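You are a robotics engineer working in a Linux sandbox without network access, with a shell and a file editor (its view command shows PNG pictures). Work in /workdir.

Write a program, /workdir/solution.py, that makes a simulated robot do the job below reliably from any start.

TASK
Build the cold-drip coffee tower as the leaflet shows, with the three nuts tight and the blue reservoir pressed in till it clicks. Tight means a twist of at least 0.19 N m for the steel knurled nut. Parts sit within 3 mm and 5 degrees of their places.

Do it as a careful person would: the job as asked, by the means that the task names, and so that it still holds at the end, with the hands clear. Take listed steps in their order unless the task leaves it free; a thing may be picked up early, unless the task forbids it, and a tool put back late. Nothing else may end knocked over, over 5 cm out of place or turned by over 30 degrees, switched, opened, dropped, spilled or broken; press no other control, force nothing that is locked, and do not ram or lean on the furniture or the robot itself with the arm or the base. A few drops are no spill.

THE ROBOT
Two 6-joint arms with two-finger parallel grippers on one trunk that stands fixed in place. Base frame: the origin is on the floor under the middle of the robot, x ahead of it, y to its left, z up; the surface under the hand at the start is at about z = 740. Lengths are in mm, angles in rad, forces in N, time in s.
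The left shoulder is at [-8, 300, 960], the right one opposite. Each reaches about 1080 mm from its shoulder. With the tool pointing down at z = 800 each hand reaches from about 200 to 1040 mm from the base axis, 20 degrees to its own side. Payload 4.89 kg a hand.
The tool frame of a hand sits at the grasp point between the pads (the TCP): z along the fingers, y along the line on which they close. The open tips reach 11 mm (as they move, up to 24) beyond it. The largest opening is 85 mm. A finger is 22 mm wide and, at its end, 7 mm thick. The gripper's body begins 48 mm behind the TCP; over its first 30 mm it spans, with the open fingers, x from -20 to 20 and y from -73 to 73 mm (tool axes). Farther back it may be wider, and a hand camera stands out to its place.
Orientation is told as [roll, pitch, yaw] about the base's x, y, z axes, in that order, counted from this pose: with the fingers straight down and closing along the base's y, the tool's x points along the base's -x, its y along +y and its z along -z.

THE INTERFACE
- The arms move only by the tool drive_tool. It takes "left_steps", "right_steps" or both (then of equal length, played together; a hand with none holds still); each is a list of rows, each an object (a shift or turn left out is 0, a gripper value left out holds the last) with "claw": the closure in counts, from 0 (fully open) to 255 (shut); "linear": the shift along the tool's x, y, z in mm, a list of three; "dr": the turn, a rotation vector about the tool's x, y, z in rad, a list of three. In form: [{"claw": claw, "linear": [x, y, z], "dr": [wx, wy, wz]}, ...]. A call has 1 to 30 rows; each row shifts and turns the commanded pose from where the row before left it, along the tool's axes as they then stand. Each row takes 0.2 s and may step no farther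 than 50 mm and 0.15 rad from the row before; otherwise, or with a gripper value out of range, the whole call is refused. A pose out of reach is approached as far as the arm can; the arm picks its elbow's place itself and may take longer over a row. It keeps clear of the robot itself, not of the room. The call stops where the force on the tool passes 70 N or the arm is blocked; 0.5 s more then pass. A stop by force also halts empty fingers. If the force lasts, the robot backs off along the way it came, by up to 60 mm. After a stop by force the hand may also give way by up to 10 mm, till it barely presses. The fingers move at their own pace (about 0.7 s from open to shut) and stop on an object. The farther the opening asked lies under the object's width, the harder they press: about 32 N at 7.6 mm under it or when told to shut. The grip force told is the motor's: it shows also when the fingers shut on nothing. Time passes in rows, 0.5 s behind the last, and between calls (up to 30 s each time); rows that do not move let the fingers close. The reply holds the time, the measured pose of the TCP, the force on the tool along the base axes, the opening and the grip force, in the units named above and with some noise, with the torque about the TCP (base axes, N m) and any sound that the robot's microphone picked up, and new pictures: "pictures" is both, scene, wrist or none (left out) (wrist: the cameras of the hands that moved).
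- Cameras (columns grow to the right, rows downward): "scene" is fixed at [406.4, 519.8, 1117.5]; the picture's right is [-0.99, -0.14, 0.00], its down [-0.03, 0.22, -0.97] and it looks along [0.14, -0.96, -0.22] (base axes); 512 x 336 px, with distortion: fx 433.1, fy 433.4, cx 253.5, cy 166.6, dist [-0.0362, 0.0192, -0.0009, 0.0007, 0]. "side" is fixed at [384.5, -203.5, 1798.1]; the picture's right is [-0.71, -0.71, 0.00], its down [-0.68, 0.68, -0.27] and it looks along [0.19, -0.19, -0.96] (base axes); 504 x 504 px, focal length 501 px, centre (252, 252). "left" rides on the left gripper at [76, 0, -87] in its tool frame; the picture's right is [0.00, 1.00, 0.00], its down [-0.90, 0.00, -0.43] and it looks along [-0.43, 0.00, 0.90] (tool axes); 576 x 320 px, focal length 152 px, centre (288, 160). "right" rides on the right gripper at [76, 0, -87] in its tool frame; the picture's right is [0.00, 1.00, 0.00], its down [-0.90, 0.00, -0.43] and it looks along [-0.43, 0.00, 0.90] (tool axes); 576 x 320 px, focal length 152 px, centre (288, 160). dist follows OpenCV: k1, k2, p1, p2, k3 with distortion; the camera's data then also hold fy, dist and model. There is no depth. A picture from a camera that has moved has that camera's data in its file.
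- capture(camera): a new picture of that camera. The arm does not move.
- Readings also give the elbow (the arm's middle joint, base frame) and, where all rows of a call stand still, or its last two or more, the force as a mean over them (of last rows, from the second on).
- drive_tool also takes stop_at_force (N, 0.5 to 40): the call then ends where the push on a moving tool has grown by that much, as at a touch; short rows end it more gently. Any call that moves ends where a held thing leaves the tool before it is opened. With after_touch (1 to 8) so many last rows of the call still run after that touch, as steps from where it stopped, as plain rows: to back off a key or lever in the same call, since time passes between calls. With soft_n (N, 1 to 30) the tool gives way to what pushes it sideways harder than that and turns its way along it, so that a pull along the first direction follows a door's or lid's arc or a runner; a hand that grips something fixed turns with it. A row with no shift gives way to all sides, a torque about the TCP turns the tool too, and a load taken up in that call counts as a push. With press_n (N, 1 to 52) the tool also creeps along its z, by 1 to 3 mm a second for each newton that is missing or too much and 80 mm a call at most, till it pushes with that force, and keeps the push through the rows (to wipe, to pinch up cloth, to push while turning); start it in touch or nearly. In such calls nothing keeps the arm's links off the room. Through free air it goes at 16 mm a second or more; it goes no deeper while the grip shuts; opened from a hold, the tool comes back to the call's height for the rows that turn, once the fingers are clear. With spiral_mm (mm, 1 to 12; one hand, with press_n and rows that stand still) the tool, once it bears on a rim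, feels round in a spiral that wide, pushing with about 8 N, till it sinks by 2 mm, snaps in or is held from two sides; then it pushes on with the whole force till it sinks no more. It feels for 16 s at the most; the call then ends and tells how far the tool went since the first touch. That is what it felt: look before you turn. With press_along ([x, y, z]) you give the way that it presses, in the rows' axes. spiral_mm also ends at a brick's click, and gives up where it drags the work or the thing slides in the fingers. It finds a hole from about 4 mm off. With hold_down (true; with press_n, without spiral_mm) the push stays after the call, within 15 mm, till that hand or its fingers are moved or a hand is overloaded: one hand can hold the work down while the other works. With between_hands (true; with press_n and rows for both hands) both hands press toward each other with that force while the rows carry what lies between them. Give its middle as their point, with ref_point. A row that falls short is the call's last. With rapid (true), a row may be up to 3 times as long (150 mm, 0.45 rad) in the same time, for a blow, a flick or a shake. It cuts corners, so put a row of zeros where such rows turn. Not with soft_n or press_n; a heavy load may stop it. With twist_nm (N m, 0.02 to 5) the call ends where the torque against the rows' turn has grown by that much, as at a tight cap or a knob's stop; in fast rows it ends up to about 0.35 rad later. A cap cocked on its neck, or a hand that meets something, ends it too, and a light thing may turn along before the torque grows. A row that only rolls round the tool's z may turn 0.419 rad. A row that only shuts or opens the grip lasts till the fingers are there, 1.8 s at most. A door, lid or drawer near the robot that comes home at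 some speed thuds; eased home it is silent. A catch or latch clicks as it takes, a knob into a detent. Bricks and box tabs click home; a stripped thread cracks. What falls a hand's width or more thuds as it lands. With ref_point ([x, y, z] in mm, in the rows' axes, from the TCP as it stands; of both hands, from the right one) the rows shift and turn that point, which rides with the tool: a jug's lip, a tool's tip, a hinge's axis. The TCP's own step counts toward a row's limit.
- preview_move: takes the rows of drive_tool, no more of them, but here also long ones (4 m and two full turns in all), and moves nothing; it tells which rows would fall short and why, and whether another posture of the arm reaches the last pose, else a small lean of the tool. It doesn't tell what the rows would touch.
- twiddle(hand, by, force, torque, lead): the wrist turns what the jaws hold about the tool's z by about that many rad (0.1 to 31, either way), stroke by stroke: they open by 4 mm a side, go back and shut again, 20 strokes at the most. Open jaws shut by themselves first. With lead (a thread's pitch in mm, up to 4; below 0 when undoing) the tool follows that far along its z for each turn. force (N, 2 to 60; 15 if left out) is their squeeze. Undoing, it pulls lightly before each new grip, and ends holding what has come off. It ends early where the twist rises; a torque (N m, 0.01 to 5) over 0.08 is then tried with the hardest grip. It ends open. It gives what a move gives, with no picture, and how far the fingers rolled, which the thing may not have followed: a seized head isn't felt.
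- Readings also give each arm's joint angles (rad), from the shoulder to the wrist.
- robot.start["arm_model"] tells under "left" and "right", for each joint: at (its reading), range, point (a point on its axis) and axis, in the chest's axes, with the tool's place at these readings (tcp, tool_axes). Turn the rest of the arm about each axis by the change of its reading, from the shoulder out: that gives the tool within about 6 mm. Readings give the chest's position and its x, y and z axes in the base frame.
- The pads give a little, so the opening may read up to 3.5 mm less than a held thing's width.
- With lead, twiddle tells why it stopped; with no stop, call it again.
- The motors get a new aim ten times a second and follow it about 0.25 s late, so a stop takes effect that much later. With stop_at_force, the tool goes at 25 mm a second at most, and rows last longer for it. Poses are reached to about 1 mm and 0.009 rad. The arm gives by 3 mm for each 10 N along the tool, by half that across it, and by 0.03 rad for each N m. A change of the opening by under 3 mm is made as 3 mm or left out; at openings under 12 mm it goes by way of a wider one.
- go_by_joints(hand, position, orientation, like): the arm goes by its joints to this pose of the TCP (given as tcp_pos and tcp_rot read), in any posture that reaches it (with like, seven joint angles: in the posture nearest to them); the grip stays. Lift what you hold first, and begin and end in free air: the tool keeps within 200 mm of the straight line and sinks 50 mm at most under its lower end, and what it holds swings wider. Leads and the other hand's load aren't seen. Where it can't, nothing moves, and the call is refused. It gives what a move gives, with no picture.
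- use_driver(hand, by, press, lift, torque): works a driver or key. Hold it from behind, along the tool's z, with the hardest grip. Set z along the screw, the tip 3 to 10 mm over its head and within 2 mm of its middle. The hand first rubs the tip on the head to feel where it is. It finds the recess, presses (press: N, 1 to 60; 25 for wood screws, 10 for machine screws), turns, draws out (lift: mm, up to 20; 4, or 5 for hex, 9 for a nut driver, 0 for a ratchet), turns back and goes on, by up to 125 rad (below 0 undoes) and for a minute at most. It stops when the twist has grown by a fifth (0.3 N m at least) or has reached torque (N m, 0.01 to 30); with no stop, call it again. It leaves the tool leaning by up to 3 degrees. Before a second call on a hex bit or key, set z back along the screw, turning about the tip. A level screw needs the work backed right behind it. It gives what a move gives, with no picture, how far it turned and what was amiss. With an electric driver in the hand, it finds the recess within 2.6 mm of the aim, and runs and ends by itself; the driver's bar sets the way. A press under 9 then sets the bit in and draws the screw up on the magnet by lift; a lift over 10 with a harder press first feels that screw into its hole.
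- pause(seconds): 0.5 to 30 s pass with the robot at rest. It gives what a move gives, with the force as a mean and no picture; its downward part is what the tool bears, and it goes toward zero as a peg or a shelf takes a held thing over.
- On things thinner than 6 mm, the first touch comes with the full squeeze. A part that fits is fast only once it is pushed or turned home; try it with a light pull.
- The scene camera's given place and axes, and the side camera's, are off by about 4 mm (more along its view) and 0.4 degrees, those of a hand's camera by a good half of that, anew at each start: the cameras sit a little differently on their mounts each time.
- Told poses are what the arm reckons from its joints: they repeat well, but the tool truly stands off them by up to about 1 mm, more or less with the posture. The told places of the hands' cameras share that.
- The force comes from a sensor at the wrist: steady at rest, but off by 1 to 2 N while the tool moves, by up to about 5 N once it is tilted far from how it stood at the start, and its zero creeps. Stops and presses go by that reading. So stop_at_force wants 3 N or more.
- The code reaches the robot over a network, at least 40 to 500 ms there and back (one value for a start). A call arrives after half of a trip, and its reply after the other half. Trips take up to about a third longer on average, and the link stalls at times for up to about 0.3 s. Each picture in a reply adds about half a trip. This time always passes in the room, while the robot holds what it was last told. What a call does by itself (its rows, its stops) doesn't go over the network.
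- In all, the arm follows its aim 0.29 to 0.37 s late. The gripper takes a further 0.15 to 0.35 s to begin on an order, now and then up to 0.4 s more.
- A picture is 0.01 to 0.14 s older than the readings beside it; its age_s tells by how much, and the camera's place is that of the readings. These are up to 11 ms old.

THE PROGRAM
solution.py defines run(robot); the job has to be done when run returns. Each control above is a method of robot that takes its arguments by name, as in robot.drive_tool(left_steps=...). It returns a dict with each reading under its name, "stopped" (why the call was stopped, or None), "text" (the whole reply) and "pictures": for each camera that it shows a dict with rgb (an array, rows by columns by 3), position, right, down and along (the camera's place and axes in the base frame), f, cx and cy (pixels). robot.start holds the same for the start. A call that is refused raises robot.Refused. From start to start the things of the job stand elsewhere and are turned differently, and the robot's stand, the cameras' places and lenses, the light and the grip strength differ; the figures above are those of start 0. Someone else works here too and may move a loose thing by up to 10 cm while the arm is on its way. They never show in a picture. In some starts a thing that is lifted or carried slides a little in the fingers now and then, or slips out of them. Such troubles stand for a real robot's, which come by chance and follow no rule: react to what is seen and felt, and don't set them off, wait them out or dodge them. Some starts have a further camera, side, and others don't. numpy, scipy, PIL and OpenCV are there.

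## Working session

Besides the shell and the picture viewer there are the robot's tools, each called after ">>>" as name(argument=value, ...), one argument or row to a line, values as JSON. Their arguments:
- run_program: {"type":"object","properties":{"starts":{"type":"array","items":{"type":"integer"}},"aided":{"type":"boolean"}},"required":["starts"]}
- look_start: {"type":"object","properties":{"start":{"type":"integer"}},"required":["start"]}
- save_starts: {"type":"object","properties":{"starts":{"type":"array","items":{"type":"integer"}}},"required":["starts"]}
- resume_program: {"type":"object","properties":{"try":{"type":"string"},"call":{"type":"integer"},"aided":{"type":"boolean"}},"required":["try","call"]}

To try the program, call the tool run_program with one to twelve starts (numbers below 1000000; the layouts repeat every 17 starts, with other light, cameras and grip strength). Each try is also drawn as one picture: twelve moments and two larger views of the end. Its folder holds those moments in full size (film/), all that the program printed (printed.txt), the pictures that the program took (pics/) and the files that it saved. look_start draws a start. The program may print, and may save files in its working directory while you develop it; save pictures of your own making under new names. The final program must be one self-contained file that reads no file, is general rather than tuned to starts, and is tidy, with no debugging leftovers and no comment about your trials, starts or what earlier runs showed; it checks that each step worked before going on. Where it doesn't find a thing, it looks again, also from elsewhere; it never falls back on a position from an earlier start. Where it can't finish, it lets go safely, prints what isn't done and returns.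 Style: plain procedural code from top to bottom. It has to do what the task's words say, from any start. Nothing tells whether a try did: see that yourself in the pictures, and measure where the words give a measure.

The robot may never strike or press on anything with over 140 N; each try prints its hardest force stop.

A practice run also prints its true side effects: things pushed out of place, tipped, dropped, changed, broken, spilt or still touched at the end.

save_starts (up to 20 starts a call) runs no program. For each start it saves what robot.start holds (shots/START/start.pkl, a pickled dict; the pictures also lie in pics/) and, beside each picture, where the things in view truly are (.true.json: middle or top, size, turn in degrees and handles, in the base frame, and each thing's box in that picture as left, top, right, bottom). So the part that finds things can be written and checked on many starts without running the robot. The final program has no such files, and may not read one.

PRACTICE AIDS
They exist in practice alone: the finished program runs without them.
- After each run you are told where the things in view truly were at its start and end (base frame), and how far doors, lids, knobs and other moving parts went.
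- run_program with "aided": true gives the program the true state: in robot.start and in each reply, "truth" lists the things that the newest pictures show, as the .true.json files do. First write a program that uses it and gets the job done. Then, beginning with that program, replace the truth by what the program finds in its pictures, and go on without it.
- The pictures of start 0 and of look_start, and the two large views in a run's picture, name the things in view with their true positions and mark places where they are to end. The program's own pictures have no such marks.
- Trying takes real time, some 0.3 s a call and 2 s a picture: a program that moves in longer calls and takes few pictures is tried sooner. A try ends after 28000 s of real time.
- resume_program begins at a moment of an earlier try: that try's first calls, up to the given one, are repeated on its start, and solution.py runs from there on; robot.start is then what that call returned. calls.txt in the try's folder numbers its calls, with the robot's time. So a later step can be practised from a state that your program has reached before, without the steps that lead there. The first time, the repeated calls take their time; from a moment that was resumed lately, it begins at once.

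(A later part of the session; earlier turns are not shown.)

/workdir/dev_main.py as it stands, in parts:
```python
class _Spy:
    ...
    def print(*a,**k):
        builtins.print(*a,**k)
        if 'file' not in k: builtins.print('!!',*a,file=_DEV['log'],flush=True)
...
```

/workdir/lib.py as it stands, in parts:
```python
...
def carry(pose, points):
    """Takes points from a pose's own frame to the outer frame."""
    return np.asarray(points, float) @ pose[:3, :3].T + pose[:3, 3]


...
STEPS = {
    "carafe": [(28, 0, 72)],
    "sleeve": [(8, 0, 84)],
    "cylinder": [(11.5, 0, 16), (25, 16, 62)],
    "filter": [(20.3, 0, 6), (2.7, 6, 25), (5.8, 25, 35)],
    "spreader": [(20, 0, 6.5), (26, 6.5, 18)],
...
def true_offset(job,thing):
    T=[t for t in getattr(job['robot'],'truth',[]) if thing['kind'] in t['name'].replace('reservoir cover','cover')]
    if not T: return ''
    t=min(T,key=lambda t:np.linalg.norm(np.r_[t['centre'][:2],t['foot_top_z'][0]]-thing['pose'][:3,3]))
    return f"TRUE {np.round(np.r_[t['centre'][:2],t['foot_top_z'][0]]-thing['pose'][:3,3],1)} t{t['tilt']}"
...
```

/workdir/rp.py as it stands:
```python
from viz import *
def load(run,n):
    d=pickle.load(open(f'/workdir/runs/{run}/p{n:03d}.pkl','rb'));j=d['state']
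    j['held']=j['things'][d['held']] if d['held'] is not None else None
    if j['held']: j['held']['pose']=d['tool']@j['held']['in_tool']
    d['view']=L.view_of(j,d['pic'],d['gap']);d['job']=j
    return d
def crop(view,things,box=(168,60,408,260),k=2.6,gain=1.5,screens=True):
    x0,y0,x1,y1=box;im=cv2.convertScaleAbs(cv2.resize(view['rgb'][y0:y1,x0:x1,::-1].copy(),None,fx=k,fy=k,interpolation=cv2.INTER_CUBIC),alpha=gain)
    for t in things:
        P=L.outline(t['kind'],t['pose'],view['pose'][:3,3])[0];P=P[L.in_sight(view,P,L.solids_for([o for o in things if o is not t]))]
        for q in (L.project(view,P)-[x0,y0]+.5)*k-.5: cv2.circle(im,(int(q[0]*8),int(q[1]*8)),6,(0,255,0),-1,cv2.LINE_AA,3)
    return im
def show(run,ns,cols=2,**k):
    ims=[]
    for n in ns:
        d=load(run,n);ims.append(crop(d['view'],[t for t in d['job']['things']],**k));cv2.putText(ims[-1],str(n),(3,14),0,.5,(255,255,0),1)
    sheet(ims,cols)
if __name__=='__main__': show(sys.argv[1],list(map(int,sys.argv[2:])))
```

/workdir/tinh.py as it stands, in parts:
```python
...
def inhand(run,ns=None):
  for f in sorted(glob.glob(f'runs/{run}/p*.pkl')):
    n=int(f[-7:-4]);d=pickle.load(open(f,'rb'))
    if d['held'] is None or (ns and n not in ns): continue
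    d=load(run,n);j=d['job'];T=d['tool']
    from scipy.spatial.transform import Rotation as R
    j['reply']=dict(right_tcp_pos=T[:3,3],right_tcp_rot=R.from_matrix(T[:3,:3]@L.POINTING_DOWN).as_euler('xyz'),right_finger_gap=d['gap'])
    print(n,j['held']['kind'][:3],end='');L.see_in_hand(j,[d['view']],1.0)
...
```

```bash
cd /workdir && cat runs/017_start11/printed.txt | head -20; ./lg 017_start11 12 14 6000
```

```text
sleeve: the sleeve does not go down
sleeve: stopped in row 5 (right hand): the held thing left the tool; the commanded pose is now the measured one
nut: stopped in row 5 (right hand): the held thing left the tool; the commanded pose is now the measured one
nut: stopped in row 4 (right hand): the held thing left the tool; the commanded pose is now the measured one
nut: stopped in row 4 (right hand): the held thing left the tool; the commanded pose is now the measured one
nut: the nut does not screw down
nut: stopped in row 9 (right hand): the held thing left the tool; the commanded pose is now the measured one
nut: the nut does not screw down
nut: the nut does not screw down
nut: the nut does not screw down
CRASH SystemExit('dev abort')

# 12 call 632;nut final 0 10/10 [449 -342 740] tilt 0 t=1271 p127; cf .65 .61 .78 [-.3 -.3 -0] p128; cf .56 .56 .65 [-.3 -.2 -0]; grip gap 25.0 of 24.6 [-.44 -.79 -.02] p129; ih .67 .67 [.1 0 .1];!! nut: S 5 : the held thing left the tool p130 p131 p132 p133;search bar1.26 rac1.05 dri1.28 nut1.04 nut1.03 res0.96t90 cov1.22 nut0.66 [];nut final 0 10/10 [486 -140 740] tilt 0 t=1319 p134; cf .63 .69 .77 [.1 .3 0] [.1 .8 0] p135; cf .66 .68 .53 [.2 .5 .1]; grip gap 23.0 of 24.6 [-.57 -.96 0] p136; ih .69 .67 [-.1 0 0];!! nut: S 4 : the held thing left the tool p137 p138 p139 p140;search bar1.26 rac1.05 dri1.28 nut1.04 res0.96t90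 cov1.22 nut0.66 nut0.85t90 [];nut final 0 7/10 [562 -346 740] tilt 0 t=1373 p141; cf .56 .67 .57 [-.8 -1.4 0] [-1.8 -1.9 -0] p142; cf .53 .56 .48 [-.7 -1.2 -0]; grip gap 23.0 of 24.6 [-.4 -1.03 .39];!! nut: S 4 : the held thing left the tool p143 p144 p145 p146 p147 p148 p149 p150 p151;search bar1.29 rac1.30 res1.13t90 dri1.25 cov1.26 nut0.99 nut0.93t90 nut0.79 [] p152 p153 p154 p155;search bar1.29 rac1.30 res1.13t90 dri1.25 nut0.99 nut0.93t90 cov1.22 nut0.71 [];nut final 0 9/10 [558 -353 740] tilt 0 t=1459 p156; cf .63 .64 .63 [0 -.3 0] p157; cf .59 .55 .59 [0 0 -0]; grip gap 25.0 of 24.6 [-.24 -1.05 .35] p158; ih .45 .64 [.3 -.1 .1] [0 0 -8.1] .0 p159; ih .61 .59 [.1 0 0]; tw .70 [.1 -.2 .1] [.001 -.002 -.003] p160; ih .59 .58 [.1 0 0]; tw .70 [.4 .2 .1] [.001 -.002 -.001]; seat [.1 0 -5.9]; twiddle [689 -195.6 994.3] the grip shut on nothing 2.793 None 14.7; twiddle [689.8 -195.5 999] it has come off its thread and is still held -2.094 None 14.7;!! nut: the nut does not screw down p161 p162 p163; tw .57 [-.5 .6 .2] [.001 0 -.003] p164 p165 p166; seen .33 .18 [0 .3 .1] .3; seen .27 .14 [-.3 .3 -.2] .5; seen .28 -.01 [.2 0 .2] .4; seen .19 -.05 [-.3 -.3 .1] 1.0 p167 p168 p169 p170;search bar1.29 rac1.30 res1.13t90 dri1.25 nut0.99 nut0.93t90 cov1.22 ['nut'];nut park 30 9/9 [484 -507 740] tilt 0 t=1577 p171; cf .65 .65 .51 [-.3 -.4 -0] p172; cf .60 .61 .39 [-.3 -.6 0]; grip gap 23.0 of 24.6 [-.49 -2.06 .66];!! nut: S 9 : the held thing left the tool p173 p174 p175 p176;search bar1.29 rac1.30 res1.13t90 dri1.25 nut0.93t90 cov1.22 nut0.52 ['nut'] p177 p178 p179 p180;search bar1.29 rac1.30 res1.13t90 dri1.25 cov1.22 nut0.52 nut0.80t90 ['nut'];nut park 110 8/9 [530 -128 752] tilt 90 t=1636 p181; cf .64 .63 .59 [.2 .1 0] p182; cf .60 .62 .30 [.4 -.4 .1]; grip gap 23.0 of 24.6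 [-.48 -.97 .16] p183; ih .65 .65 [.1 0 .1] p184; ih .65 .68 [0 0 -.1]; opened 38.1 [-.05 -.31 .33] p185 p186 p187 p188;search bar1.29 rac1.30 res1.13t90 dri1.25 cov1.22 nut0.52 nut0.89t90 ['nut'];nut park 30 5/8 [475 -306 752] tilt 90 t=1702 p189; cf .54 .54 .44 [-.3 .1 -0] p190; cf .61 .62 .52 [.2 .7 -.1]; grip gap 23.0 of 24.6 [-.4 -2.28 .76] p191; ih .80 .79 [0 .4 -.2] p192; ih .75 .75 [0 0 -0]; opened 37.1 [-.89 -1.11 .23];nut final 0 10/10 [474 -295 740] tilt 0 t=1745 p193; cf .65 .66 .76 [1.2 -.5 .1] p194; cf .58 .63 .63 [1.2 -.8 .2] [1.7 -1.1 .2]; grip gap 23.0 of 24.6 [.1 -1.18 -.28] p195; ih .70 .72 [-.2 0 -.2] p196; ih .70 .70 [0 0 0]; tw .68 [.7 -.6 -.1] [0 .003 -.001] p197; ih .72 .73 [0 0 -0]; tw .69 [-.2 .1 .1] [0 .002 -.003]; seat [0 .2 8.6]; twiddle [691.3 -196.1 1003.8] None 18.5 None 35.2; twiddle [693.2 -195.5 1005.2] None 15.708 None 35.2; twiddle [693.6 -195.4 1002.3] the grip shut on nothing 3.142 thud .0; twiddle [693.6 -195.4 1002.3] the jaws are shut, and hold nothing .0 None .0;!! nut: the nut does not screw down p198 p199 p200 p201 p202 p203 p204 p205 p206;search bar1.28 rac1.29 res1.13t90 dri1.26 cov1.28 nut0.81t69 nut0.77t68 nut0.51 [] p207 p208 p209; tw .53 [-.9 -.1 .3] [-.001 .004 .01] p210 p211 p212 p213;search bar1.28 rac1.29 res1.13t90 dri1.26 cov1.28 nut0.81t69 nut0.79t62 ['nut'];nut park -70 6/9 [741 -175 747] tilt 62 t=2002 p214; cf .65 .66 .43 [.7 .2 0] p215; cf .63 .64 .56 [.7 .4 -0]; grip gap 23.7 of 24.6 [1.39 -1.05 .63] p216; ih .51 .61 [-.2 0 -.2] [.6 -.1 1.1] -.125 p217; ih .74 .77 [0 0 -.1]; opened 38.1 [1.27 -1.5 -.33] p218 p219 p220 p221;search bar1.28 rac1.29 res1.13t90 dri1.26 cov1.28 nut0.81t69 nut0.86t90 ['nut'];nut park -90 9/10 [475 -307 752] tilt 90 t=2068 p222; cf .68 .69 .67 [.2 -.2 0] p223; cf .64 .65 .64 [-.2 -.2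 0]; grip gap 23.0 of 24.6 [.79 -1.01 .33] p224; ih .72 .73 [0 .2 -.1] p225; ih .74 .76 [0 0 -0]; opened 38.1 [.93 -.9 .1] p226 p227 p228 p229;search bar1.28 rac1.29 res1.13t90 dri1.26 cov1.28 nut0.81t69 nut0.82t90 ['nut'];nut park 30 6/8 [474 -307 752] tilt 90 t=2136 p230; cf .57 .59 .57 [-.2 .4 -.1] p231; cf .59 .59 .44 [0 1 -.1]; grip gap 23.0 of 24.6 [.65 -2.56 .48] p232; ih .81 .81 [0 .4 -.2] p233; ih .70 .70 [0 0 0]; opened 37.1 [.14 -1.05 .54];nut final 0 10/10 [474 -295 740] tilt 0 t=2180 p234; cf .64 .70 .74 [1.2 -.3 .1] [1.8 -.5 .1] p235; cf .60 .61 .60 [1 .1 .2]; grip gap 23.0 of 24.6 [.8 -1.27 .24] p236; ih .75 .71 [.1 0 .1] p237; ih .78 .78 [0 0 0]; tw .69 [.3 .2 .1] [.002 .002 -.004] p238; ih .77 .76 [0 0 0]; tw .71 [-.1 .2 .2] [.002 .001 -.004]; seat [.2 .1 8.2]; twiddle [690.5 -195.6 1004.8] None 18.5 None 35.2; twiddle [690.9 -195 1005.9] None 15.708 None 35.2; twiddle [691.3 -194.4 1008] None 15.708 None 35.2; twiddle [690.6 -193.7 1008.4] None 15.708 None 35.2; twiddle [690.5 -193.9 1009.6] None 15.708 None 35.2; twiddle [690.8 -194.1 1010.8] None 15.708 None 35.2;!! nut: the nut does not screw down p239; ih .07 .70 [0 0 -0] [.2 0 -7] .001; opened 38.4 [.92 -1.04 .07] p240 p241 p242; tw .55 [-.5 -.4 .3] [-.001 .004 .002] p243 p244 p245; seen .36 .20 [-.1 .4 .5] .6; seen .28 .21 [.2 .2 -.5] .7; seen .31 .08 [-.5 .7 -.1] .9; seen .21 .00 [0 .3 .3] .5 p246 p247 p248 p249;search bar1.28 rac1.29 res1.13t90 dri1.26 cov1.28 nut0.81t69 nut0.82 ['nut'];nut final 0 10/10 [474 -295 740] tilt 0 t=2653 p250; cf .62 .65 .72 [.8 -.4 .1] p251; cf .62 .64 .60 [.8 -.3 .1]; grip gap 23.0 of 24.6 [1.05 -.67 .18] p252; ih .69 .69 [-.1 0 -.1] p253; ih .75 .74 [0 0 0]; tw .67 [0 .2 .1] [-.001 .001 -0] p254; ih .75 .75 [0 0 0]; tw .68 [-.1 0
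```

```bash
cd /workdir && python3 rp.py 017_start8 53 55 59 61 198 200
```

```text
(no output)
```

View /workdir/v/a.png

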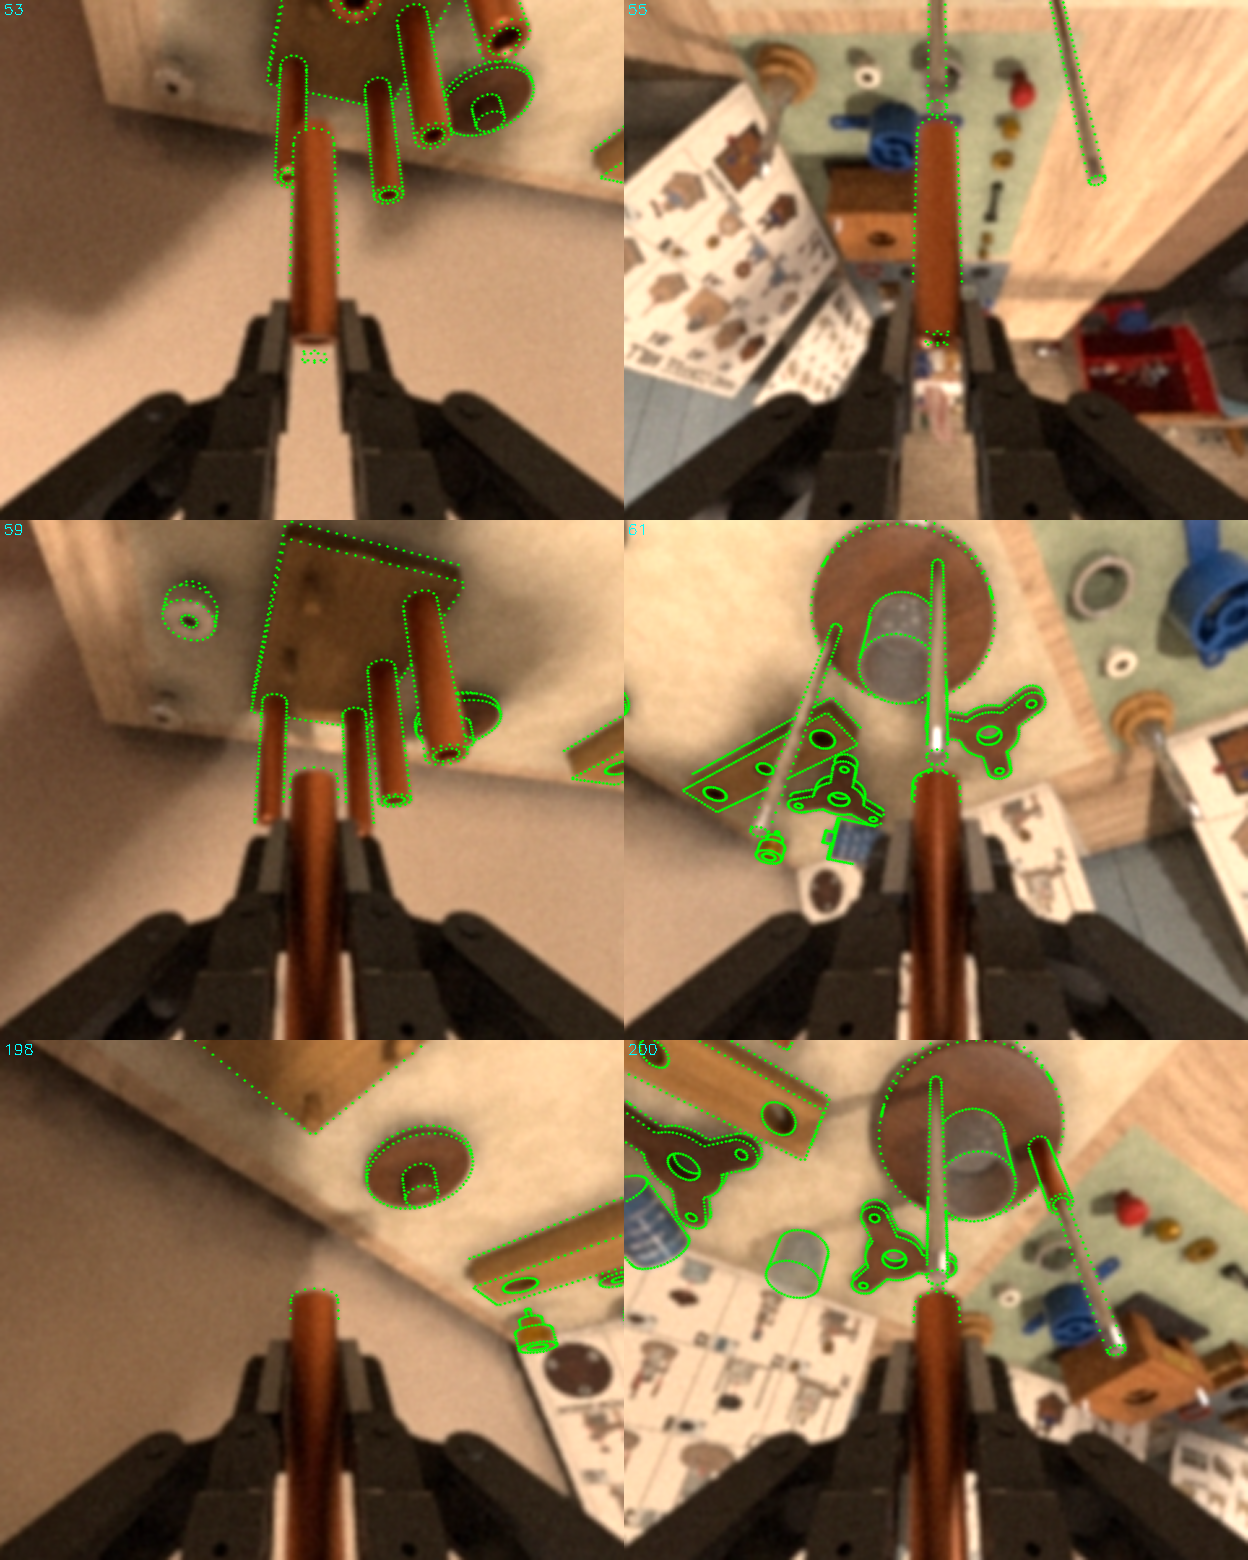

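```bash
cd /workdir && cat tinh.py; cat > tinh2.py <<'E'
from rp import *
import glob,os
for run in sys.argv[1:]:
    prev=None
    for f in sorted(glob.glob(f'runs/{run}/p*.pkl')):
        d=pickle.load(open(f,'rb'))
        if d['held'] is None or not d['truth']: prev=None;continue
        h=d['state']['things'][d['held']];pose=d['tool']@h['in_tool'];k=h['kind']
        T=[t for t in d['truth'] if k in t['name'].replace('reservoir cover','cover')]
        if not T: continue
        c=L.carry(pose,[0,0,(L.STEPS[k][-1][2] if k in L.STEPS else 12)/2])
        t=min(T,key=lambda t:np.linalg.norm(np.array(t['centre'])-c))
        off=np.array(t['centre'])-c;tilt=np.degrees(np.arccos(min(1,pose[2,2])))
        if np.linalg.norm(off)<40 and (np.linalg.norm(off)>2.5 or abs(tilt-t['tilt'])>2.5):
            print(run[4:],f[-7:-4],k,h['grip']['lean'],'off',np.round(off,1),'tilt',round(tilt),t['tilt'])
E
python3 tinh2.py 017_start8 | head -50; python3 -c "
import pickle
d=pickle.load(open('/workdir/runs/017_start8/p059.pkl','rb'));print(d['truth'][:3])"
```

```text
from rp import *
import glob,re
L._DEV['log']=sys.stdout
def inhand(run,ns=None):
  for f in sorted(glob.glob(f'runs/{run}/p*.pkl')):
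    n=int(f[-7:-4]);d=pickle.load(open(f,'rb'))
    if d['held'] is None or (ns and n not in ns): continue
    d=load(run,n);j=d['job'];T=d['tool']
    from scipy.spatial.transform import Rotation as R
    j['reply']=dict(right_tcp_pos=T[:3,3],right_tcp_rot=R.from_matrix(T[:3,:3]@L.POINTING_DOWN).as_euler('xyz'),right_finger_gap=d['gap'])
    print(n,j['held']['kind'][:3],end='');L.see_in_hand(j,[d['view']],1.0)
if __name__=='__main__':
  for a in sys.argv[1:]:
    r,*n=a.split(':');inhand(r,[int(x) for x in n[0].split(',')] if n else None)
start8 047 carafe 0 off [  0.4  -0.7 -11.8] tilt 0 1
start8 053 sleeve 38 off [ 0.1  0.5 -5.2] tilt 0 0
start8 060 sleeve 38 off [ 4.7 -2.8  2.6] tilt 17 0
start8 061 sleeve 38 off [ 4.7 -2.7  0.9] tilt 0 17
start8 062 sleeve 38 off [ 5.1 -3.   0.6] tilt 0 17
start8 063 sleeve 38 off [ 5.1 -2.2  0.8] tilt 0 17
start8 064 sleeve 38 off [ 5.1 -3.   0.8] tilt 0 17
start8 065 sleeve 38 off [ 4.7 -3.1  0.8] tilt 0 17
start8 085 sleeve -30 off [-0.9 -0.4 10.5] tilt 0 1
start8 086 sleeve -30 off [-0.9 -1.2 11.1] tilt 0 1
start8 087 sleeve -30 off [-0.4  0.1 10.1] tilt 0 0
start8 098 sleeve 38 off [ 3.8 -1.9  1.7] tilt 17 0
start8 099 sleeve 38 off [ 3.8 -2.1  0.2] tilt 0 16
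start8 100 sleeve 38 off [ 4.3 -2.8  1.3] tilt 0 16
start8 101 sleeve 38 off [ 4.6 -2.1  1.2] tilt 0 16
start8 102 sleeve 38 off [ 4.9 -2.5  1.6] tilt 1 16
start8 103 sleeve 38 off [ 4.3 -2.4  1.7] tilt 1 16
start8 104 sleeve 38 off [1.5 1.8 2.7] tilt 16 3
start8 140 sleeve 38 off [ 3.5 -2.2  2.2] tilt 17 0
start8 141 sleeve 38 off [ 4.3 -2.9  1.6] tilt 0 17
start8 142 sleeve 38 off [ 4.3 -2.   0.9] tilt 0 17
start8 143 sleeve 38 off [ 3.8 -2.7  1.1] tilt 0 17
start8 144 sleeve 38 off [ 3.9 -2.   1. ] tilt 0 17
start8 145 sleeve 38 off [ 1.5 -1.   3.2] tilt 17 4
start8 174 sleeve 38 off [ 2.1 -1.6 -0. ] tilt 0 8
start8 175 sleeve 38 off [ 1.8 -1.3  0. ] tilt 0 8
start8 176 sleeve 38 off [ 1.3 -1.2  0.1] tilt 0 8
start8 177 sleeve 38 off [ 2.  -0.7 -0.4] tilt 0 8
start8 178 sleeve 38 off [ 1.  -0.6 -0.4] tilt 0 8
start8 179 sleeve 38 off [ 2.  -0.4  0.2] tilt 8 2
start8 199 sleeve 38 off [4.8 2.2 2.3] tilt 17 0
start8 200 sleeve 38 off [4.  2.6 1. ] tilt 0 16
start8 201 sleeve 38 off [4.5 3.  0.7] tilt 0 17
start8 202 sleeve 38 off [4.8 3.3 1.1] tilt 0 17
start8 203 sleeve 38 off [4.6 2.8 0.5] tilt 0 17
start8 204 sleeve 38 off [4.6 3.  0.6] tilt 0 17
start8 205 sleeve 38 off [4.8 2.3 0.3] tilt 0 17
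start8 206 sleeve 38 off [4.5 3.  0.4] tilt 0 17
[{'name': 'coffee carafe', 'centre': [632.0, -295.0, 790.0], 'size': [56.0, 56.0, 72.0], 'yaw': 20.0, 'tilt': 0, 'foot_top_z': [754.0, 826.0]}, {'name': 'copper sleeve', 'centre': [409.0, -513.0, 895.0], 'size': [16.0, 16.0, 84.0], 'yaw': -92.0, 'tilt': 0, 'foot_top_z': [853.0, 937.0]}, {'name': 'copper sleeve', 'centre': [689.0, -295.0, 804.0], 'size': [16.0, 16.0, 84.0], 'yaw': 67.0, 'tilt': 0, 'foot_top_z': [762.0, 846.0]}]
```

```bash
cd /workdir && python3 tinh2.py 017_start{0,1,2,3,4,5,6,10,11,14} 016_start{7,9,12,15} | awk '{printf "%s; ", $0} END{print ""}' | sed 's/  */ /g; s/start//g' | cut -c1-7000
```

```text
0 041 plate -15 off [ 1. 15.4 -0.3] tilt 0 0; 0 042 plate -15 off [14. 0.3 -0.4] tilt 0 0; 0 043 plate -15 off [14. 0.7 -0.7] tilt 0 0; 0 094 plate 0 off [14.4 0.3 -0.8] tilt 0 0; 0 095 plate 0 off [13.1 1. 0.2] tilt 0 0; 0 096 plate 0 off [13.7 0.3 -0.4] tilt 0 0; 1 047 plate -15 off [13. 4.7 0.5] tilt 0 0; 1 048 plate -15 off [-6.9 12.9 -0.5] tilt 0 0; 1 049 plate -15 off [-7.7 12.7 -0.4] tilt 0 0; 1 107 plate 0 off [13.9 1.8 -0.2] tilt 0 0; 1 108 plate 0 off [13.7 0.8 -0.7] tilt 0 0; 1 109 plate 0 off [13.6 -0.1 -0.8] tilt 0 0; 2 022 sleeve 38 off [-1.2 0.5 2.2] tilt 0 0; 2 047 plate 30 off [14.5 0.8 0.8] tilt 0 0; 2 048 plate 30 off [14.4 -0.3 1.1] tilt 0 1; 2 049 plate 30 off [13.7 0.2 0.9] tilt 0 0; 2 116 plate -15 off [14.4 0.4 2.2] tilt 0 0; 2 117 plate -15 off [-6.8 11.4 1.9] tilt 0 0; 2 120 plate -15 off [-6.8 12.1 -0. ] tilt 0 0; 2 121 plate -15 off [14.3 0.1 1.7] tilt 1 1; 2 122 plate -15 off [13.6 0.1 1.1] tilt 0 1; 3 020 sleeve 38 off [-1.6 2.1 -0.3] tilt 1 0; 3 021 sleeve 38 off [-2.5 -1.4 0.4] tilt 0 1; 3 022 sleeve 38 off [-3. -1.4 -0.6] tilt 0 1; 3 033 sleeve 38 off [-2.7 -0.9 -1. ] tilt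 0 0; 3 034 sleeve 38 off [-2.5 -0.4 -0.3] tilt 0 0; 3 041 plate -15 off [13.1 -2.3 -0.6] tilt 0 0; 3 042 plate -15 off [13.7 -0.5 -0.4] tilt 1 1; 3 043 plate -15 off [13. -0.7 -1.5] tilt 0 0; 4 041 plate -15 off [14.1 2.1 0.1] tilt 0 0; 4 042 plate -15 off [14.2 -0.1 -1.3] tilt 0 0; 4 043 plate -15 off [14.1 0. -0.5] tilt 0 0; 4 074 sleeve -15 off [-1.7 -0. 1.9] tilt 0 0; 4 094 plate 0 off [14. -0.2 -0.3] tilt 0 0; 4 095 plate 0 off [14.5 0.1 -0.6] tilt 0 0; 4 096 plate 0 off [13.7 -0.4 -1. ] tilt 0 0; 5 039 plate 30 off [13.7 -2.1 -1.1] tilt 0 0; 5 040 plate 30 off [13.2 -2.4 -1. ] tilt 0 0; 5 041 plate 30 off [13.5 -1.9 -0.8] tilt 0 0; 5 088 plate 0 off [13.2 -1.6 -0.8] tilt 0 0; 5 089 plate 0 off [-7.7 11. 0.2] tilt 1 1; 5 090 plate 0 off [-7.2 11.1 -0.1] tilt 0 1; 6 041 plate -15 off [14.8 1.4 -0. ] tilt 0 0; 6 042 plate -15 off [-6.7 12.8 -0.6] tilt 0 0; 6 043 plate -15 off [-6.4 12.2 -0.2] tilt 0 0; 10 041 plate -15 off [ 0.4 14. -0.4] tilt 0 0; 10 042 plate -15 off [14.6 -0.2 -0.7] tilt 0 0; 10 043 plate -15 off [15.2 -0.8 -0.5] tilt 0 0; 10 086 plate 0 off [14.2 -0.7 -0.9] tilt 0 0; 10 087 plate 0 off [14.9 -0.3 -0.3] tilt 0 0; 10 088 plate 0 off [14.4 -0.2 -0.8] tilt 0 0; 11 021 sleeve 38 off [-0.6 0.9 -1.9] tilt 0 7; 11 023 sleeve 38 off [-1.3 -2.8 -1. ] tilt 6 6; 11 060 plate -15 off [13. 3.2 -0.5] tilt 0 0; 11 061 plate -15 off [-6.9 11.6 -0.1] tilt 0 0; 11 062 plate -15 off [-7.4 11.8 -0.5] tilt 0 0; 11 089 sleeve 0 off [-0.9 -0.5 3.4] tilt 1 0; 11 090 sleeve 0 off [-1.6 -1.2 3.2] tilt 0 1; 11 117 plate 0 off [13.5 0.7 -0.4] tilt 0 0; 11 118 plate 0 off [13.5 -0.7 -1. ] tilt 0 0; 11 119 plate 0 off [13.6 -0.5 -0.7] tilt 0 0; 11 158 nut 0 off [-0.8 -0.3 -0.2] tilt 0 180; 11 159 nut 0 off [-1. -1.2 8. ] tilt 0 180; 11 160 nut 0 off [-1. -0.7 8.1] tilt 0 180;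 11 197 nut 0 off [ -1.6 0.2 -27. ] tilt 0 180; 11 238 nut 0 off [ -1.5 -0.4 -26.7] tilt 0 180; 11 254 nut 0 off [ 0.1 0.5 -27.2] tilt 0 180; 14 020 sleeve 38 off [ -0.2 0.8 -27. ] tilt 0 0; 14 021 sleeve 38 off [ -1.4 -1.3 -26.5] tilt 1 3; 14 022 sleeve 38 off [ 14.4 -1.7 -25.8] tilt 0 18; 14 076 plate -15 off [-13.5 -0.1 0.2] tilt 0 180; 14 077 plate -15 off [-7. 12.3 -1.1] tilt 0 179; 14 078 plate -15 off [-6.9 12.5 -0.6] tilt 0 180; 14 128 sleeve 70 off [-0.6 0.3 0.9] tilt 107 73; 14 129 sleeve 70 off [-0.6 0.3 -0.6] tilt 0 179; 14 130 sleeve 70 off [0.2 0.5 0.1] tilt 0 179; 14 145 plate 0 off [14.2 -1.5 -0.2] tilt 0 0; 14 146 plate 0 off [13.8 -0.3 -0.1] tilt 0 0; 14 147 plate 0 off [13.6 -0.3 -1.1] tilt 0 0; 7 041 plate -15 off [13.3 2.5 -0.6] tilt 0 0; 7 042 plate -15 off [14.1 -0.2 -0.2] tilt 0 0; 7 043 plate -15 off [13.9 0.4 -0.3] tilt 0 0; 7 090 plate -15 off [13.7 0.1 0.1] tilt 0 0; 7 091 plate -15 off [13.7 -0.3 0.1] tilt 0 0; 7 092 plate -15 off [13.5 0.1 -0.9] tilt 0 0; 9 015 carafe 0 off [-1.6 -0. -1.9] tilt 0 0; 9 041 plate -15 off [13. -0.8 -0.5] tilt 0 0; 9 042 plate -15 off [12.7 -0.3 -1.4] tilt 0 0; 9 043 plate -15 off [13.3 -0.5 -1.6] tilt 0 1; 9 076 sleeve -15 off [-0.1 -0.1 -3.2] tilt 0 1; 9 077 sleeve -15 off [ 0.1 0.4 -2.6] tilt 0 1; 9 090 plate -30 off [12.4 -2.3 -0.4] tilt 0 0; 9 091 plate -30 off [-7. 12. -1.2] tilt 0 1; 9 092 plate -30 off [-7.1 12.2 -0.7] tilt 0 0; 9 138 cover -15 off [-0.6 0.7 -3.2] tilt 0 2; 12 014 carafe 0 off [ 0.1 -0.5 -8.6] tilt 0 1; 12 041 plate -15 off [14.4 -1. -0.3] tilt 0 0; 12 042 plate -15 off [-6.4 11.3 -1. ] tilt 0 1; 12 043 plate -15 off [-6.7 11.6 -0.8] tilt 0 0; 12 090 plate 0 off [13.5 -1.1 0.2] tilt 0 0; 12 091 plate 0 off [-6.3 11.5 -0.2] tilt 0 1; 12 092 plate 0 off [-6.8 11.8 -0.2] tilt 0 1; 12 135 cover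 15 off [-0.1 -1.4 -3.8] tilt 0 0; 
```

```bash
cd /workdir && for s in 0 1 2 3 4 5 6 10 11 14; do echo -n "$s: "; awk '/final|park/{k=$1" "$3} /in hand/{ if ($4>$3+0.1) {sub(/^ *in hand /,""); printf "%s %s; ", k, $0}}' runs/017_start$s/log.txt | sed 's/  */ /g; s/\b0\./\./g'; echo; done
```

```text
0: 
1: sleeve -15 .81 .95 [-. . -.] [-.1 -. -1.5] .004; reservoir 56 .89 1.02 [. .5 .1] [.1 .1 .7] .028; 
2: sleeve 38 .91 1.09 [-.2 .1 -. ] [ .5 .1 -1.5] -.007; 
3: 
4: sleeve -15 .88 1.05 [-.3 -.1 -.2] [ .1 . -2. ] -.002; sleeve -15 .83 1.05 [-. . .] [ .3 . -.3] -.019; 
5: sleeve 38 .78 .90 [ .1 -. -. ] [ 2. -.5 -.9] -.033; 
6: 
10: 
11: sleeve 38 .92 1.08 [ .1 . -.1] [ .1 7.3 -.6] -.1; sleeve 0 .77 .91 [ .1 -.1 .1] [ .6 -.5 -3.4] -.007; nut 0 .45 .64 [ .3 -.1 .1] [-. -. -8.1] .0; nut 0 .07 .70 [-. -. -.] [ .2 -. -7. ] .001; 
14: sleeve 38 .44 .60 [-. -. .] [-19.8 -.1 4.8] .324; plate -15 .08 .24 [. . .] [ -.3 .4 -18.7] .003; 
```

```bash
cd /workdir && for s in 017_start{0,1,4,5,10,14} 016_start{9,12}; do echo -n "$s: "; awk '/^== step/{s=$3} s>=12&&s<=14' runs/$s/log.txt | grep -E 'grip gap|twiddle|seat \[' | sed 's/  */ /g; s/the twist at the wrist rose to the torque asked for/TQ/; s/ of 24.6.*//; s/twiddle \[[0-9.]* -[0-9.]* /tw[/; s/None//g; s/grip gap/\n  G/' | tr '\n' ';' | sed 's/; *G/\n G/g'; echo; done; ./lg 017_start11 1 3 2500;  ./lg 017_start14 1 1 2500
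```

```text
017_start0:  
 G 23.2; seat [ 0.4 0.4 -3.2]; twiddle [ 690.3 -294.7 988.4]  18.326  35.2; twiddle [ 690. -294.9 986.1]  15.708  35.2; twiddle [ 690.5 -294.7 985.3] TQ 4.189  35.2; 
 G 23.2; seat [-0.5 -0.3 -3.3]; twiddle [ 606.1 -245.2 987.7]  18.326  35.2; twiddle [ 606.7 -244.9 985. ]  15.708  35.2; twiddle [ 606.3 -245.1 983.2] TQ 4.171  35.2; 
 G 24.4; 
 G 24.8; seat [ 0.7 -0.2 -3.3]; twiddle [ 605.8 -342.7 989.4]  18.5  37.6; twiddle [ 604.6 -343.7 987.4]  15.708  37.2; twiddle [ 604.4 -342.4 987. ] TQ 4.189  35.2;
017_start1:  
 G 23.2; seat [0.5 0.1 1.7]; twiddle [ 589.1 -195.1 993.1]  18.5  35.3; twiddle [ 589.9 -194.9 990.4]  15.708  35.3; twiddle [ 589.8 -195. 988.9] TQ 6.685  35.7; 
 G 23.2; seat [-0.1 0.5 -3.3]; twiddle [ 505.3 -145.9 986.3]  18.326  35.3; twiddle [ 504.7 -146.2 983.7]  15.708  35.3; twiddle [ 504.7 -146. 982.7] TQ 4.224  35.3; 
 G 24.7; 
 G 24.7; seat [ 0. -0.2 0.6]; twiddle [ 505. -243.4 992.4]  18.326  37.6; twiddle [ 505.4 -243.1 989.4]  15.708  37.2; twiddle [ 505.6 -243.2 988.5] TQ 6.301  35.7;
017_start4:  
 G 24.8; seat [-0.4 -0.7 1.5]; twiddle [ 589.3 -194.6 993.4]  18.5  37.9; twiddle [ 589.5 -194.5 991.2]  15.708  37.6; twiddle [ 589.9 -194.4 990.2] TQ 6.685  37.2; 
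 G 24.4; seat [-0.4 0.3 -3.2]; twiddle [ 505.2 -146.2 989. ]  18.326  37.2; twiddle [ 505.5 -146.2 986.6]  15.708  35.2; twiddle [ 505.2 -146.3 986.4] TQ 4.206  35.2; 
 G 24.8; 
 G 24.8; seat [ 0.4 0.1 -0. ]; twiddle [ 505.3 -243.1 993. ]  18.326  36.8; twiddle [ 504.8 -243.8 990. ]  15.708  37.9; twiddle [ 505.3 -243.2 988.7] TQ 6.685  37.6;
017_start5:  
 G 24.8; seat [-0.2 -0.2 0.8]; twiddle [ 839.5 -193.5 994.3]  18.326  38.1; twiddle [ 840.1 -193.5 991.8]  15.708  37.6; twiddle [ 839.8 -193.1 991.1] TQ 6.685  37.2; 
 G 23.1; seat [-0.9 -0.1 -3.6]; twiddle [ 754.5 -147.2 988.7]  18.5  35.2; twiddle [ 754.2 -147.2 984.7]  15.708  34.9; twiddle [ 754.1 -147.2 983.6] TQ 3.543  35.2; 
 G 23.1; seat [-0.6 -0. -4. ]; twiddle [ 757.3 -244.4 988. ]  18.326  35.2; twiddle [ 757.6 -244.4 985.1]  15.708  35.2; twiddle [ 757.7 -244.4 983.8] TQ 4.224  35.2;
017_start10:  
 G 24.7; seat [-0.3 0.4 -3.8]; twiddle [ 789.2 -243.2 987.4]  18.326  37.2; twiddle [ 788.8 -243.3 983.9]  15.708  34.8; twiddle [ 789.2 -242.8 982.9] TQ 4.241  35.3; 
 G 24.7; 
 G 23.3; seat [-0.3 -0.1 1.3]; twiddle [ 705. -195.5 992.9]  18.151  35.3; twiddle [ 704.4 -196.1 989.6]  15.708  35.3; twiddle [ 704.9 -195.5 988.6] TQ 6.702  35.3; 
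 G 55.2 of 56 [-0.42 -1.38 -0.31]; 
 G 24.7; 
 G 23.3; seat [-0.6 0.2 -3.9]; twiddle [ 705.3 -293.1 987.6]  18.326  35.3; twiddle [ 705.5 -292.5 984.7]  15.708  35.3; twiddle [ 705.8 -292.6 983.1] TQ 4.241  35.3;
017_start14:  
 G 23.1; seat [-0. -0.3 1.2]; twiddle [ 638.7 -245.1 994.3]  18.326  35.3; twiddle [ 638.9 -244.3 992. ]  15.708  35.3; twiddle [ 639.2 -244.3 991. ] TQ 6.632  35.7; 
 G 24.8; 
 G 23.1; seat [0.2 0.1 1. ]; twiddle [ 554.5 -196.4 994.2]  18.5  35.3; twiddle [ 554.8 -196.7 992.2]  15.708  35.3; twiddle [ 554.2 -196.5 991.2] TQ 6.632  35.7; 
 G 24.5; 
 G 24.8; seat [-0.2 -0.3 -3.8]; twiddle [ 555.1 -293.8 989.9]  18.326  37.4; twiddle [ 555.2 -293.6 987.6]  15.708  37.4; twiddle [ 556. -293.9 987.4] TQ 4.136  37.4;
016_start9:  
 G 24.8; seat [ 0.3 -0.4 1.2]; twiddle [ 589.6 -194.7 995. ]  right_mean force: [0.07, -0.71, 0.44] | right_moment: [0.07, -0.01, -0.01] | right_finger_gap: 38.0 | fingers rolled: 18.5 | strokes: 7; twiddle [ 589.8 -194.4 993.3]  right_mean force: [0.65, -0.67, 0.08] | right_moment: [0.13, -0.05, -0.02] | right_finger_gap: 37.6 | fingers rolled: 15.708 | strokes: 6; twiddle [ 589.6 -194.9 993. ] TQ right_mean force: [-0.16, -0.75, 0.28] | right_moment: [0.16, -0.01, -0.03] | right_finger_gap: 37.6 | fingers rolled: 6.615 | strokes: 5 | stopped: the twist at the wrist rose to the torque asked for; 
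 G 23.2; 
 G 23.2; seat [-0.2 -0.3 3.6]; twiddle [ 505.9 -146.2 995.5]  right_mean force: [-0.35, -0.1, 0.04] | right_moment: [0.05, -0.02, -0.03] | right_finger_gap: 35.2 | fingers rolled: 18.326 | strokes: 7; twiddle [ 505.5 -146.3 994. ]  right_mean force: [-0.21, -0.59, 0.25] | right_moment: [0.11, -0.02, -0.04] | right_finger_gap: 35.2 | fingers rolled: 15.708 | strokes: 6; twiddle [ 505.9 -146.2 992.1] TQ right_mean force: [0.1, -0.97, -0.11] | right_moment: [0.16, -0.05, -0.03] | right_finger_gap: 35.6 | fingers rolled: 6.615 | strokes: 5 | stopped: the twist at the wrist rose to the torque asked for; 
 G 23.2; 
 G 22.8; seat [-0.1 -0.6 -3.4]; twiddle [ 506.1 -243.2 988.5]  right_mean force: [-0.36, -0.92, -0.16] | right_moment: [0.14, -0.07, -0.03] | right_finger_gap: 35.2 | fingers rolled: 18.326 | strokes: 7; twiddle [ 505.5 -243. 985.6]  right_mean force: [-0.01, -1.15, -0.01] | right_moment: [0.14, -0.01, -0.04] | right_finger_gap: 35.2 | fingers rolled: 15.708 | strokes: 6; twiddle [ 505.1 -243.4 984.5] TQ right_mean force: [-0.02, -1.35, -0.05] | right_moment: [0.24, 0.02, -0.04] | right_finger_gap: 35.2 | fingers rolled: 4.119 | strokes: 4 | stopped: the twist at the wrist rose to the torque asked for;
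016_start12:  
 G 23.2; seat [0.1 0.2 0.7]; twiddle [ 704.7 -145.2 992.9]  right_mean force: [0.11, 0.18, 0.17] | right_moment: [-0.01, -0.01, 0.01] | right_finger_gap: 35.6 | fingers rolled: 18.326 | strokes: 7; twiddle [ 704.9 -145.9 990.1]  right_mean force: [-0.07, -0.2, 0.16] | right_moment: [0.03, -0.03, 0.01] | right_finger_gap: 35.3 | fingers rolled: 15.708 | strokes: 6; twiddle [ 704.3 -145.6 989.4] TQ right_mean force: [-0.1, -0.21, 0.01] | right_moment: [0.05, -0.05, 0.0] | right_finger_gap: 35.6 | fingers rolled: 6.318 | strokes: 5 | stopped: the twist at the wrist rose to the torque asked for; 
 G 23.2; seat [0.1 0.7 0.9]; twiddle [ 704.6 -242.6 994. ]  right_mean force: [0.03, -0.22, 0.18] | right_moment: [0.05, -0.03, 0.0] | right_finger_gap: 35.3 | fingers rolled: 18.326 | strokes: 7; twiddle [ 704.2 -242.3 992.2]  right_mean force: [0.06, -0.2, -0.29] | right_moment: [0.04, -0.05, 0.0] | right_finger_gap: 35.3 | fingers rolled: 15.708 | strokes: 6; twiddle [ 703.6 -242.3 990.8] TQ right_mean force: [-0.04, -0.24, -0.32] | right_moment: [0.04, -0.01, -0.02] | right_finger_gap: 35.6 | fingers rolled: 6.72 | strokes: 5 | stopped: the twist at the wrist rose to the torque asked for; 
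 G 24.8; 
 G 24.8; seat [ 0.6 0.7 -3.4]; twiddle [ 789.3 -194.9 987.3]  right_mean force: [-0.07, 0.07, 0.08] | right_moment: [0.01, -0.03, -0.01] | right_finger_gap: 37.2 | fingers rolled: 18.151 | strokes: 7; twiddle [ 789.3 -194.8 984. ]  right_mean force: [0.09, -0.28, -0.29] | right_moment: [0.01, -0.01, -0.01] | right_finger_gap: 37.2 | fingers rolled: 15.708 | strokes: 6; twiddle [ 789.3 -194.8 983.1] TQ right_mean force: [0.37, 0.01, -0.07] | right_moment: [0.03, 0.06, -0.02] | right_finger_gap: 35.3 | fingers rolled: 4.259 | strokes: 4 | stopped: the twist at the wrist rose to the torque asked for;

# 1 call 53;sleeve final 38 10/8 [345 -492 752] tilt 0 t=115 p18; cf .64 .67 .62 [-.3 -.4 .1] p19; cf .68 .71 .57 [-.3 -.5 .1]; grip gap 14.7 of 16 [.04 -1.09 .72] p20; ih 1.06 1.06 [.1 0 -.1] p21; ih .92 1.08 [.1 0 -.1] [.1 7.3 -.6] -.1; tw .75 [-.3 .9 .3] [0 0 -.002] p22; ih 1.07 1.06 [.1 0 -.1]; tw .76 [.1 -.1 .7] [0 -.001 -.001];[1.2 .1 -5.8];d173.4;d148.9;d124.3;d106.7T [.7 -.5];d98.8 [2.6 1.1];d73.0;d48.4;d23.0;d16.9T;d16.9T;d16.9T;d17.5T;d17.4T;d17.0T;d17.5T;d17.2T;d17.4T;d17.3T;d17.0T;d17.4T;d17.2T;d17.4T [-1.1 -.2];d17.3T;d16.8T [-1.7 2];d17.2T [-.8 .3];d17.4T;d16.5T;d17.9T [0 -2];d17.2T;d17.8T [-3.5 -.8];d17.7T;d17.3T;d17.7T;d17.4T;!! sleeve: the sleeve does not go down p23; ih 1.13 1.16 [-.1 -.2 -.1]; opened 28.8 [-1.27 1.23 1.44] p24 p25 p26; tw .73 [.5 -.4 .2] [0 -.002 -.005] p27 p28 p29 p30;search bar1.26 rac1.05 res1.02t19 spr1.01 dri1.28 sle1.29 sle1.28 sle1.27 sle1.22 sle1.17 sle1.08 pla1.27 pla1.26 cov1.26 cyl1.03 fil1.15 nut1.08 nut1.04 nut1.03 [];sleeve final 38 10/8 [429 -40 740] tilt 0 t=365 p31; cf .90 .90 .86 [.4 -.8 -.2] p32; cf .89 .89 .89 [.7 -.6 -0]; grip gap 14.7 of 16 [-1.98 1.39 1.2] p33; ih 1.14 1.14 [.3 .4 .2] p34; ih 1.12 1.13 [.1 0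 .1]; tw .77 [.3 -.4 -.1] [0 0 0] p35; ih 1.13 1.15 [.1 0 .1]; tw .76 [.1 -.1 -.2] [-.001 -.001 0];[.3 -.5 -.9];[-.6 0 .7];[1.5 .3 -5.9];d174.1;d149.0;d123.8;d98.8;d73.8 [.4 -1.2];d48.7 [.8 -.2];d24.3;d4.0 [1.4 .5];d.5T [1.3 -0]; seat [.4 .5 .5]; opened 22.1 [-1.96 .27 1.16] p36; tw .64 [-.4 0 .3] [-.001 .001 .001]; seen .75 .80 [.6 .9 -.2] 1.0; seated TRUE [-.4 0 0] t0;
# 2 call 235;sleeve final 38 10/8 [330 -448 752] tilt 0 t=457 p37; cf .78 .79 .89 [-.9 -.2 0] p38; cf .81 .85 .90 [-1 -.3 .1]; grip gap 15.7 of 16 [-.62 -1.55 .57];!! sleeve: S 5 : the held thing left the tool p39 p40 p41 p42;search bar1.26 rac1.05 res1.02t19 spr1.01 dri1.28 sle1.27 sle1.22 sle1.17 pla1.27 pla1.26 cov1.26 cyl1.03 fil1.15 nut1.08 nut1.04 nut1.03 sle1.20 sle1.19 [];sleeve final 38 10/8 [411 -521 752] tilt 0 t=503 p43; cf .59 .58 .84 [.1 -.5 .1] p44; cf .70 .75 .79 [-.5 -.6 .2]; grip gap 16.0 of 16 [-.97 -1.65 .53] p45; ih 1.11 1.11 [.1 .3 -.1] p46; ih 1.13 1.15 [.1 .1 -.1]; tw .68 [1 0 .5] [0 -.001 .003] p47; ih 1.13 1.15 [0 0 -.1]; tw .69 [-.1 .1 .5] [.001 -.002 -.001];[.4 -.1 -1.5];[-1.8 -.1 .5];[.7 -.2 -5.6];d174.1;d149.3;d124.4;d99.3;d74.3;d49.3;d24.0;d4.1;d-.7T; seat [1.6 .7 -.7]; opened 21.8 [-2.22 -.33 .96] p48; tw .65 [.1 -.1 .6] [0 -.001 .001]; seen .79 .80 [-.1 1.1 0] 1.1; seated TRUE [-.1 .1 0] t0;
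# 3 call 295;sleeve final 38 10/8 [359 -537 752] tilt 0 t=586 p49; cf .59 .61 .89 [-.9 -.3 0] p50; cf .66 .71 .89 [-.5 -.4 .2] [-.6 -3.5 -1]; grip gap 15.4 of 16 [-1.01 -1.85 .89] p51; ih 1.15 1.15 [.1 -.1 -.3] p52; ih 1.13 1.15 [.1 0 .1]; tw .67 [.3 0 .8] [0 -.001 0] p53; ih 1.16 1.16 [0 0 .1]; tw .68 [-.1 0 .8] [.001 -.002 -.001];[-.1 .1 -.7];[.6 -.2 -5];d174.3;d149.3;d123.8;d99.6;d74.1;d49.2;d24.4;d3.9;d-.3T; seat [.4 .2 -.3]; opened 22.1 [-2.23 -.89 .64] p54; tw .66 [.2 .1 .3] [0 -.002 -.001]; seen .81 .78 [-.2 -.9 -.1] 1.0; seated TRUE [-.8 -.8 0] t0;


# 1 call 53;sleeve final 38 10/8 [311 -478 752] tilt 0 t=116 p18; cf .71 .70 .84 [-.5 -.3 .1] p19; cf .68 .67 .86 [-.9 .1 .1]; grip gap 15.7 of 16 [-.71 .1 1.99] p20; ih .69 .78 [0 .3 -.1] [-.1 -.5 -20.1] -.006 p21; ih .44 .60 [0 0 0] [-19.8 -.1 4.8] .324; tw .72 [-.5 0 .2] [-.001 .001 -0] p22; ih .62 .72 [0 -.1 0] [.2 -.2 -10.2] -.002; tw .71 [0 0 -0] [0 .001 .002];[-1.5 .2 -5.8];d175.2T [2.1 .5];d173.4T [2 .9];d171.8T [2.9 -.6];d168.2T [1.5 .3];d167.3T [2.6 -.8];d165.3T [2.1 -.1];d162.5T [2 .1];d162.1T [2.6 .5];d159.9T [2.1 .4];d158.9T [1.3 .3];d157.7T [2.3 .5];d154.8T [2.1 .8];d154.1T [2.4 0];d152.4T [1.3 .3];d143.5;d118.8;d94.0;d69.5;d43.9;d20.2;d3.7;d3.5T;d3.5T;d3.5T;d3.6T;d3.5T; seat [9.9 3.1 3.5]; opened 22.0 [.33 -1.34 -.94] p23; tw .60 [-.3 0 0] [0 0 .003]; seen .32 -.04 [-.1 -.2 .3] .7 p24 p25 p26; tw .66 [.1 .2 -.3] [0 0 .002] p27 p28 p29; seen .24 -.08 [1 -2.1 .1] 2.3; seen .25 -.07 [.7 -1.5 -.1] 1.6; seen .24 -.03 [.5 -1.8 -.2] 1.8; seen .25 -.05 [1.1 -1.9 -1] 2.5; seen .25 -.04 [1.2 -1.4 -1.2] 2.2; seen .24 -.05 [.6 -1.4 .9] 1.8; seen .24 -.06 [.5 -1.5 -.7] 1.7; seen .25 -.07 [-.3 -1.2 -.5] 1.3; seen .25 -.07 [.1 -1.4 .1] 1.4; seen .24 -.06 [.8 -1.5 .1] 1.6; seen .25 -.06 [-.3 -.9 -.3] 1.0; seen .25 -.06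 [-1.2 -1.1 -.2] 1.6; seen .23 -.03 [.4 -1 -.3] 1.1; seen .20 -.03 [-.3 -.5 -0] .6; seen .22 -.02 [-1.3 -.6 -.3] 1.5; seen .24 -.01 [-1.1 -.6 -.5] 1.3; seen .22 -.02 [.5 -.9 -.3] 1.1; seen .23 -.01 [-.7 .6 .4] 1.0; seen .25 -.01 [-.8 -.2 -1] 1.3; seen .22 .00 [-.8 .8 .8] 1.4; seen .24 -.01 [-.3 -.5 -.1] 1.1; seen .25 -.01 [-.3 .2 .1] .6; seen .23 -.01 [-.2 0 .5] .7; seen .24 -.02 [-.2 -.1 .9] 1.2; seen .27 -.01 [-.2 .2 .1] .5; seen .27 -.02 [-.2 .1 .4] 1.1; seen .31 -.01 [-.1 .5 -.5] 1.0; seen .29 -.02 [-.4 .7 -.4] .9; seen .28 -.02 [0 .4 -.2] 1.9; seen .27 -.01 [.2 -.3 -0] 2.0; seen .28 .00 [.2 .1 .5] 2.3; seen .30 -.01 [-.5 .6 -.5] 2.0; seen .29 -.01 [.1 .1 -.5] 2.5; seen .28 -.00 [0 .2 -.2] 2.4; seen .30 -.00 [.3 .4 -.5] 2.2; seen .29 -.00 [-.1 1.1 -.5] 1.5; seen .20 -.00 [-.1 .6 .3] .7; seen .29 -.00 [.2 1 .3] 1.0; seen .31 -.00 [-.1 1 .2] 1.1; seen .38 -.00 [-.2 1.3 1] 1.6; seen .25 -.00 [-.2 .6 .2] .7; seen .39 -.00 [-.3 2.1 -.6] 2.2; seen .41 -.00 [-.2 -.4 1.8] 1.8; seen .50 -.00 [-.1 1.9 -1] 2.2 p30 p31 p32 p33;search bar1.26 rac0.94 res1.12t90 spr0.95 dri1.17 sle1.08 sle1.07 sle1.05 sle1.04 sle1.01 pla1.24 pla1.22 cov1.24 cyl1.00 fil0.97 nut1.06 nut0.91 nut0.86 sle0.58 [];sleeve final 30 10/7 [365 -486 752] tilt 0 t=336 p34; cf .70 .7
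```

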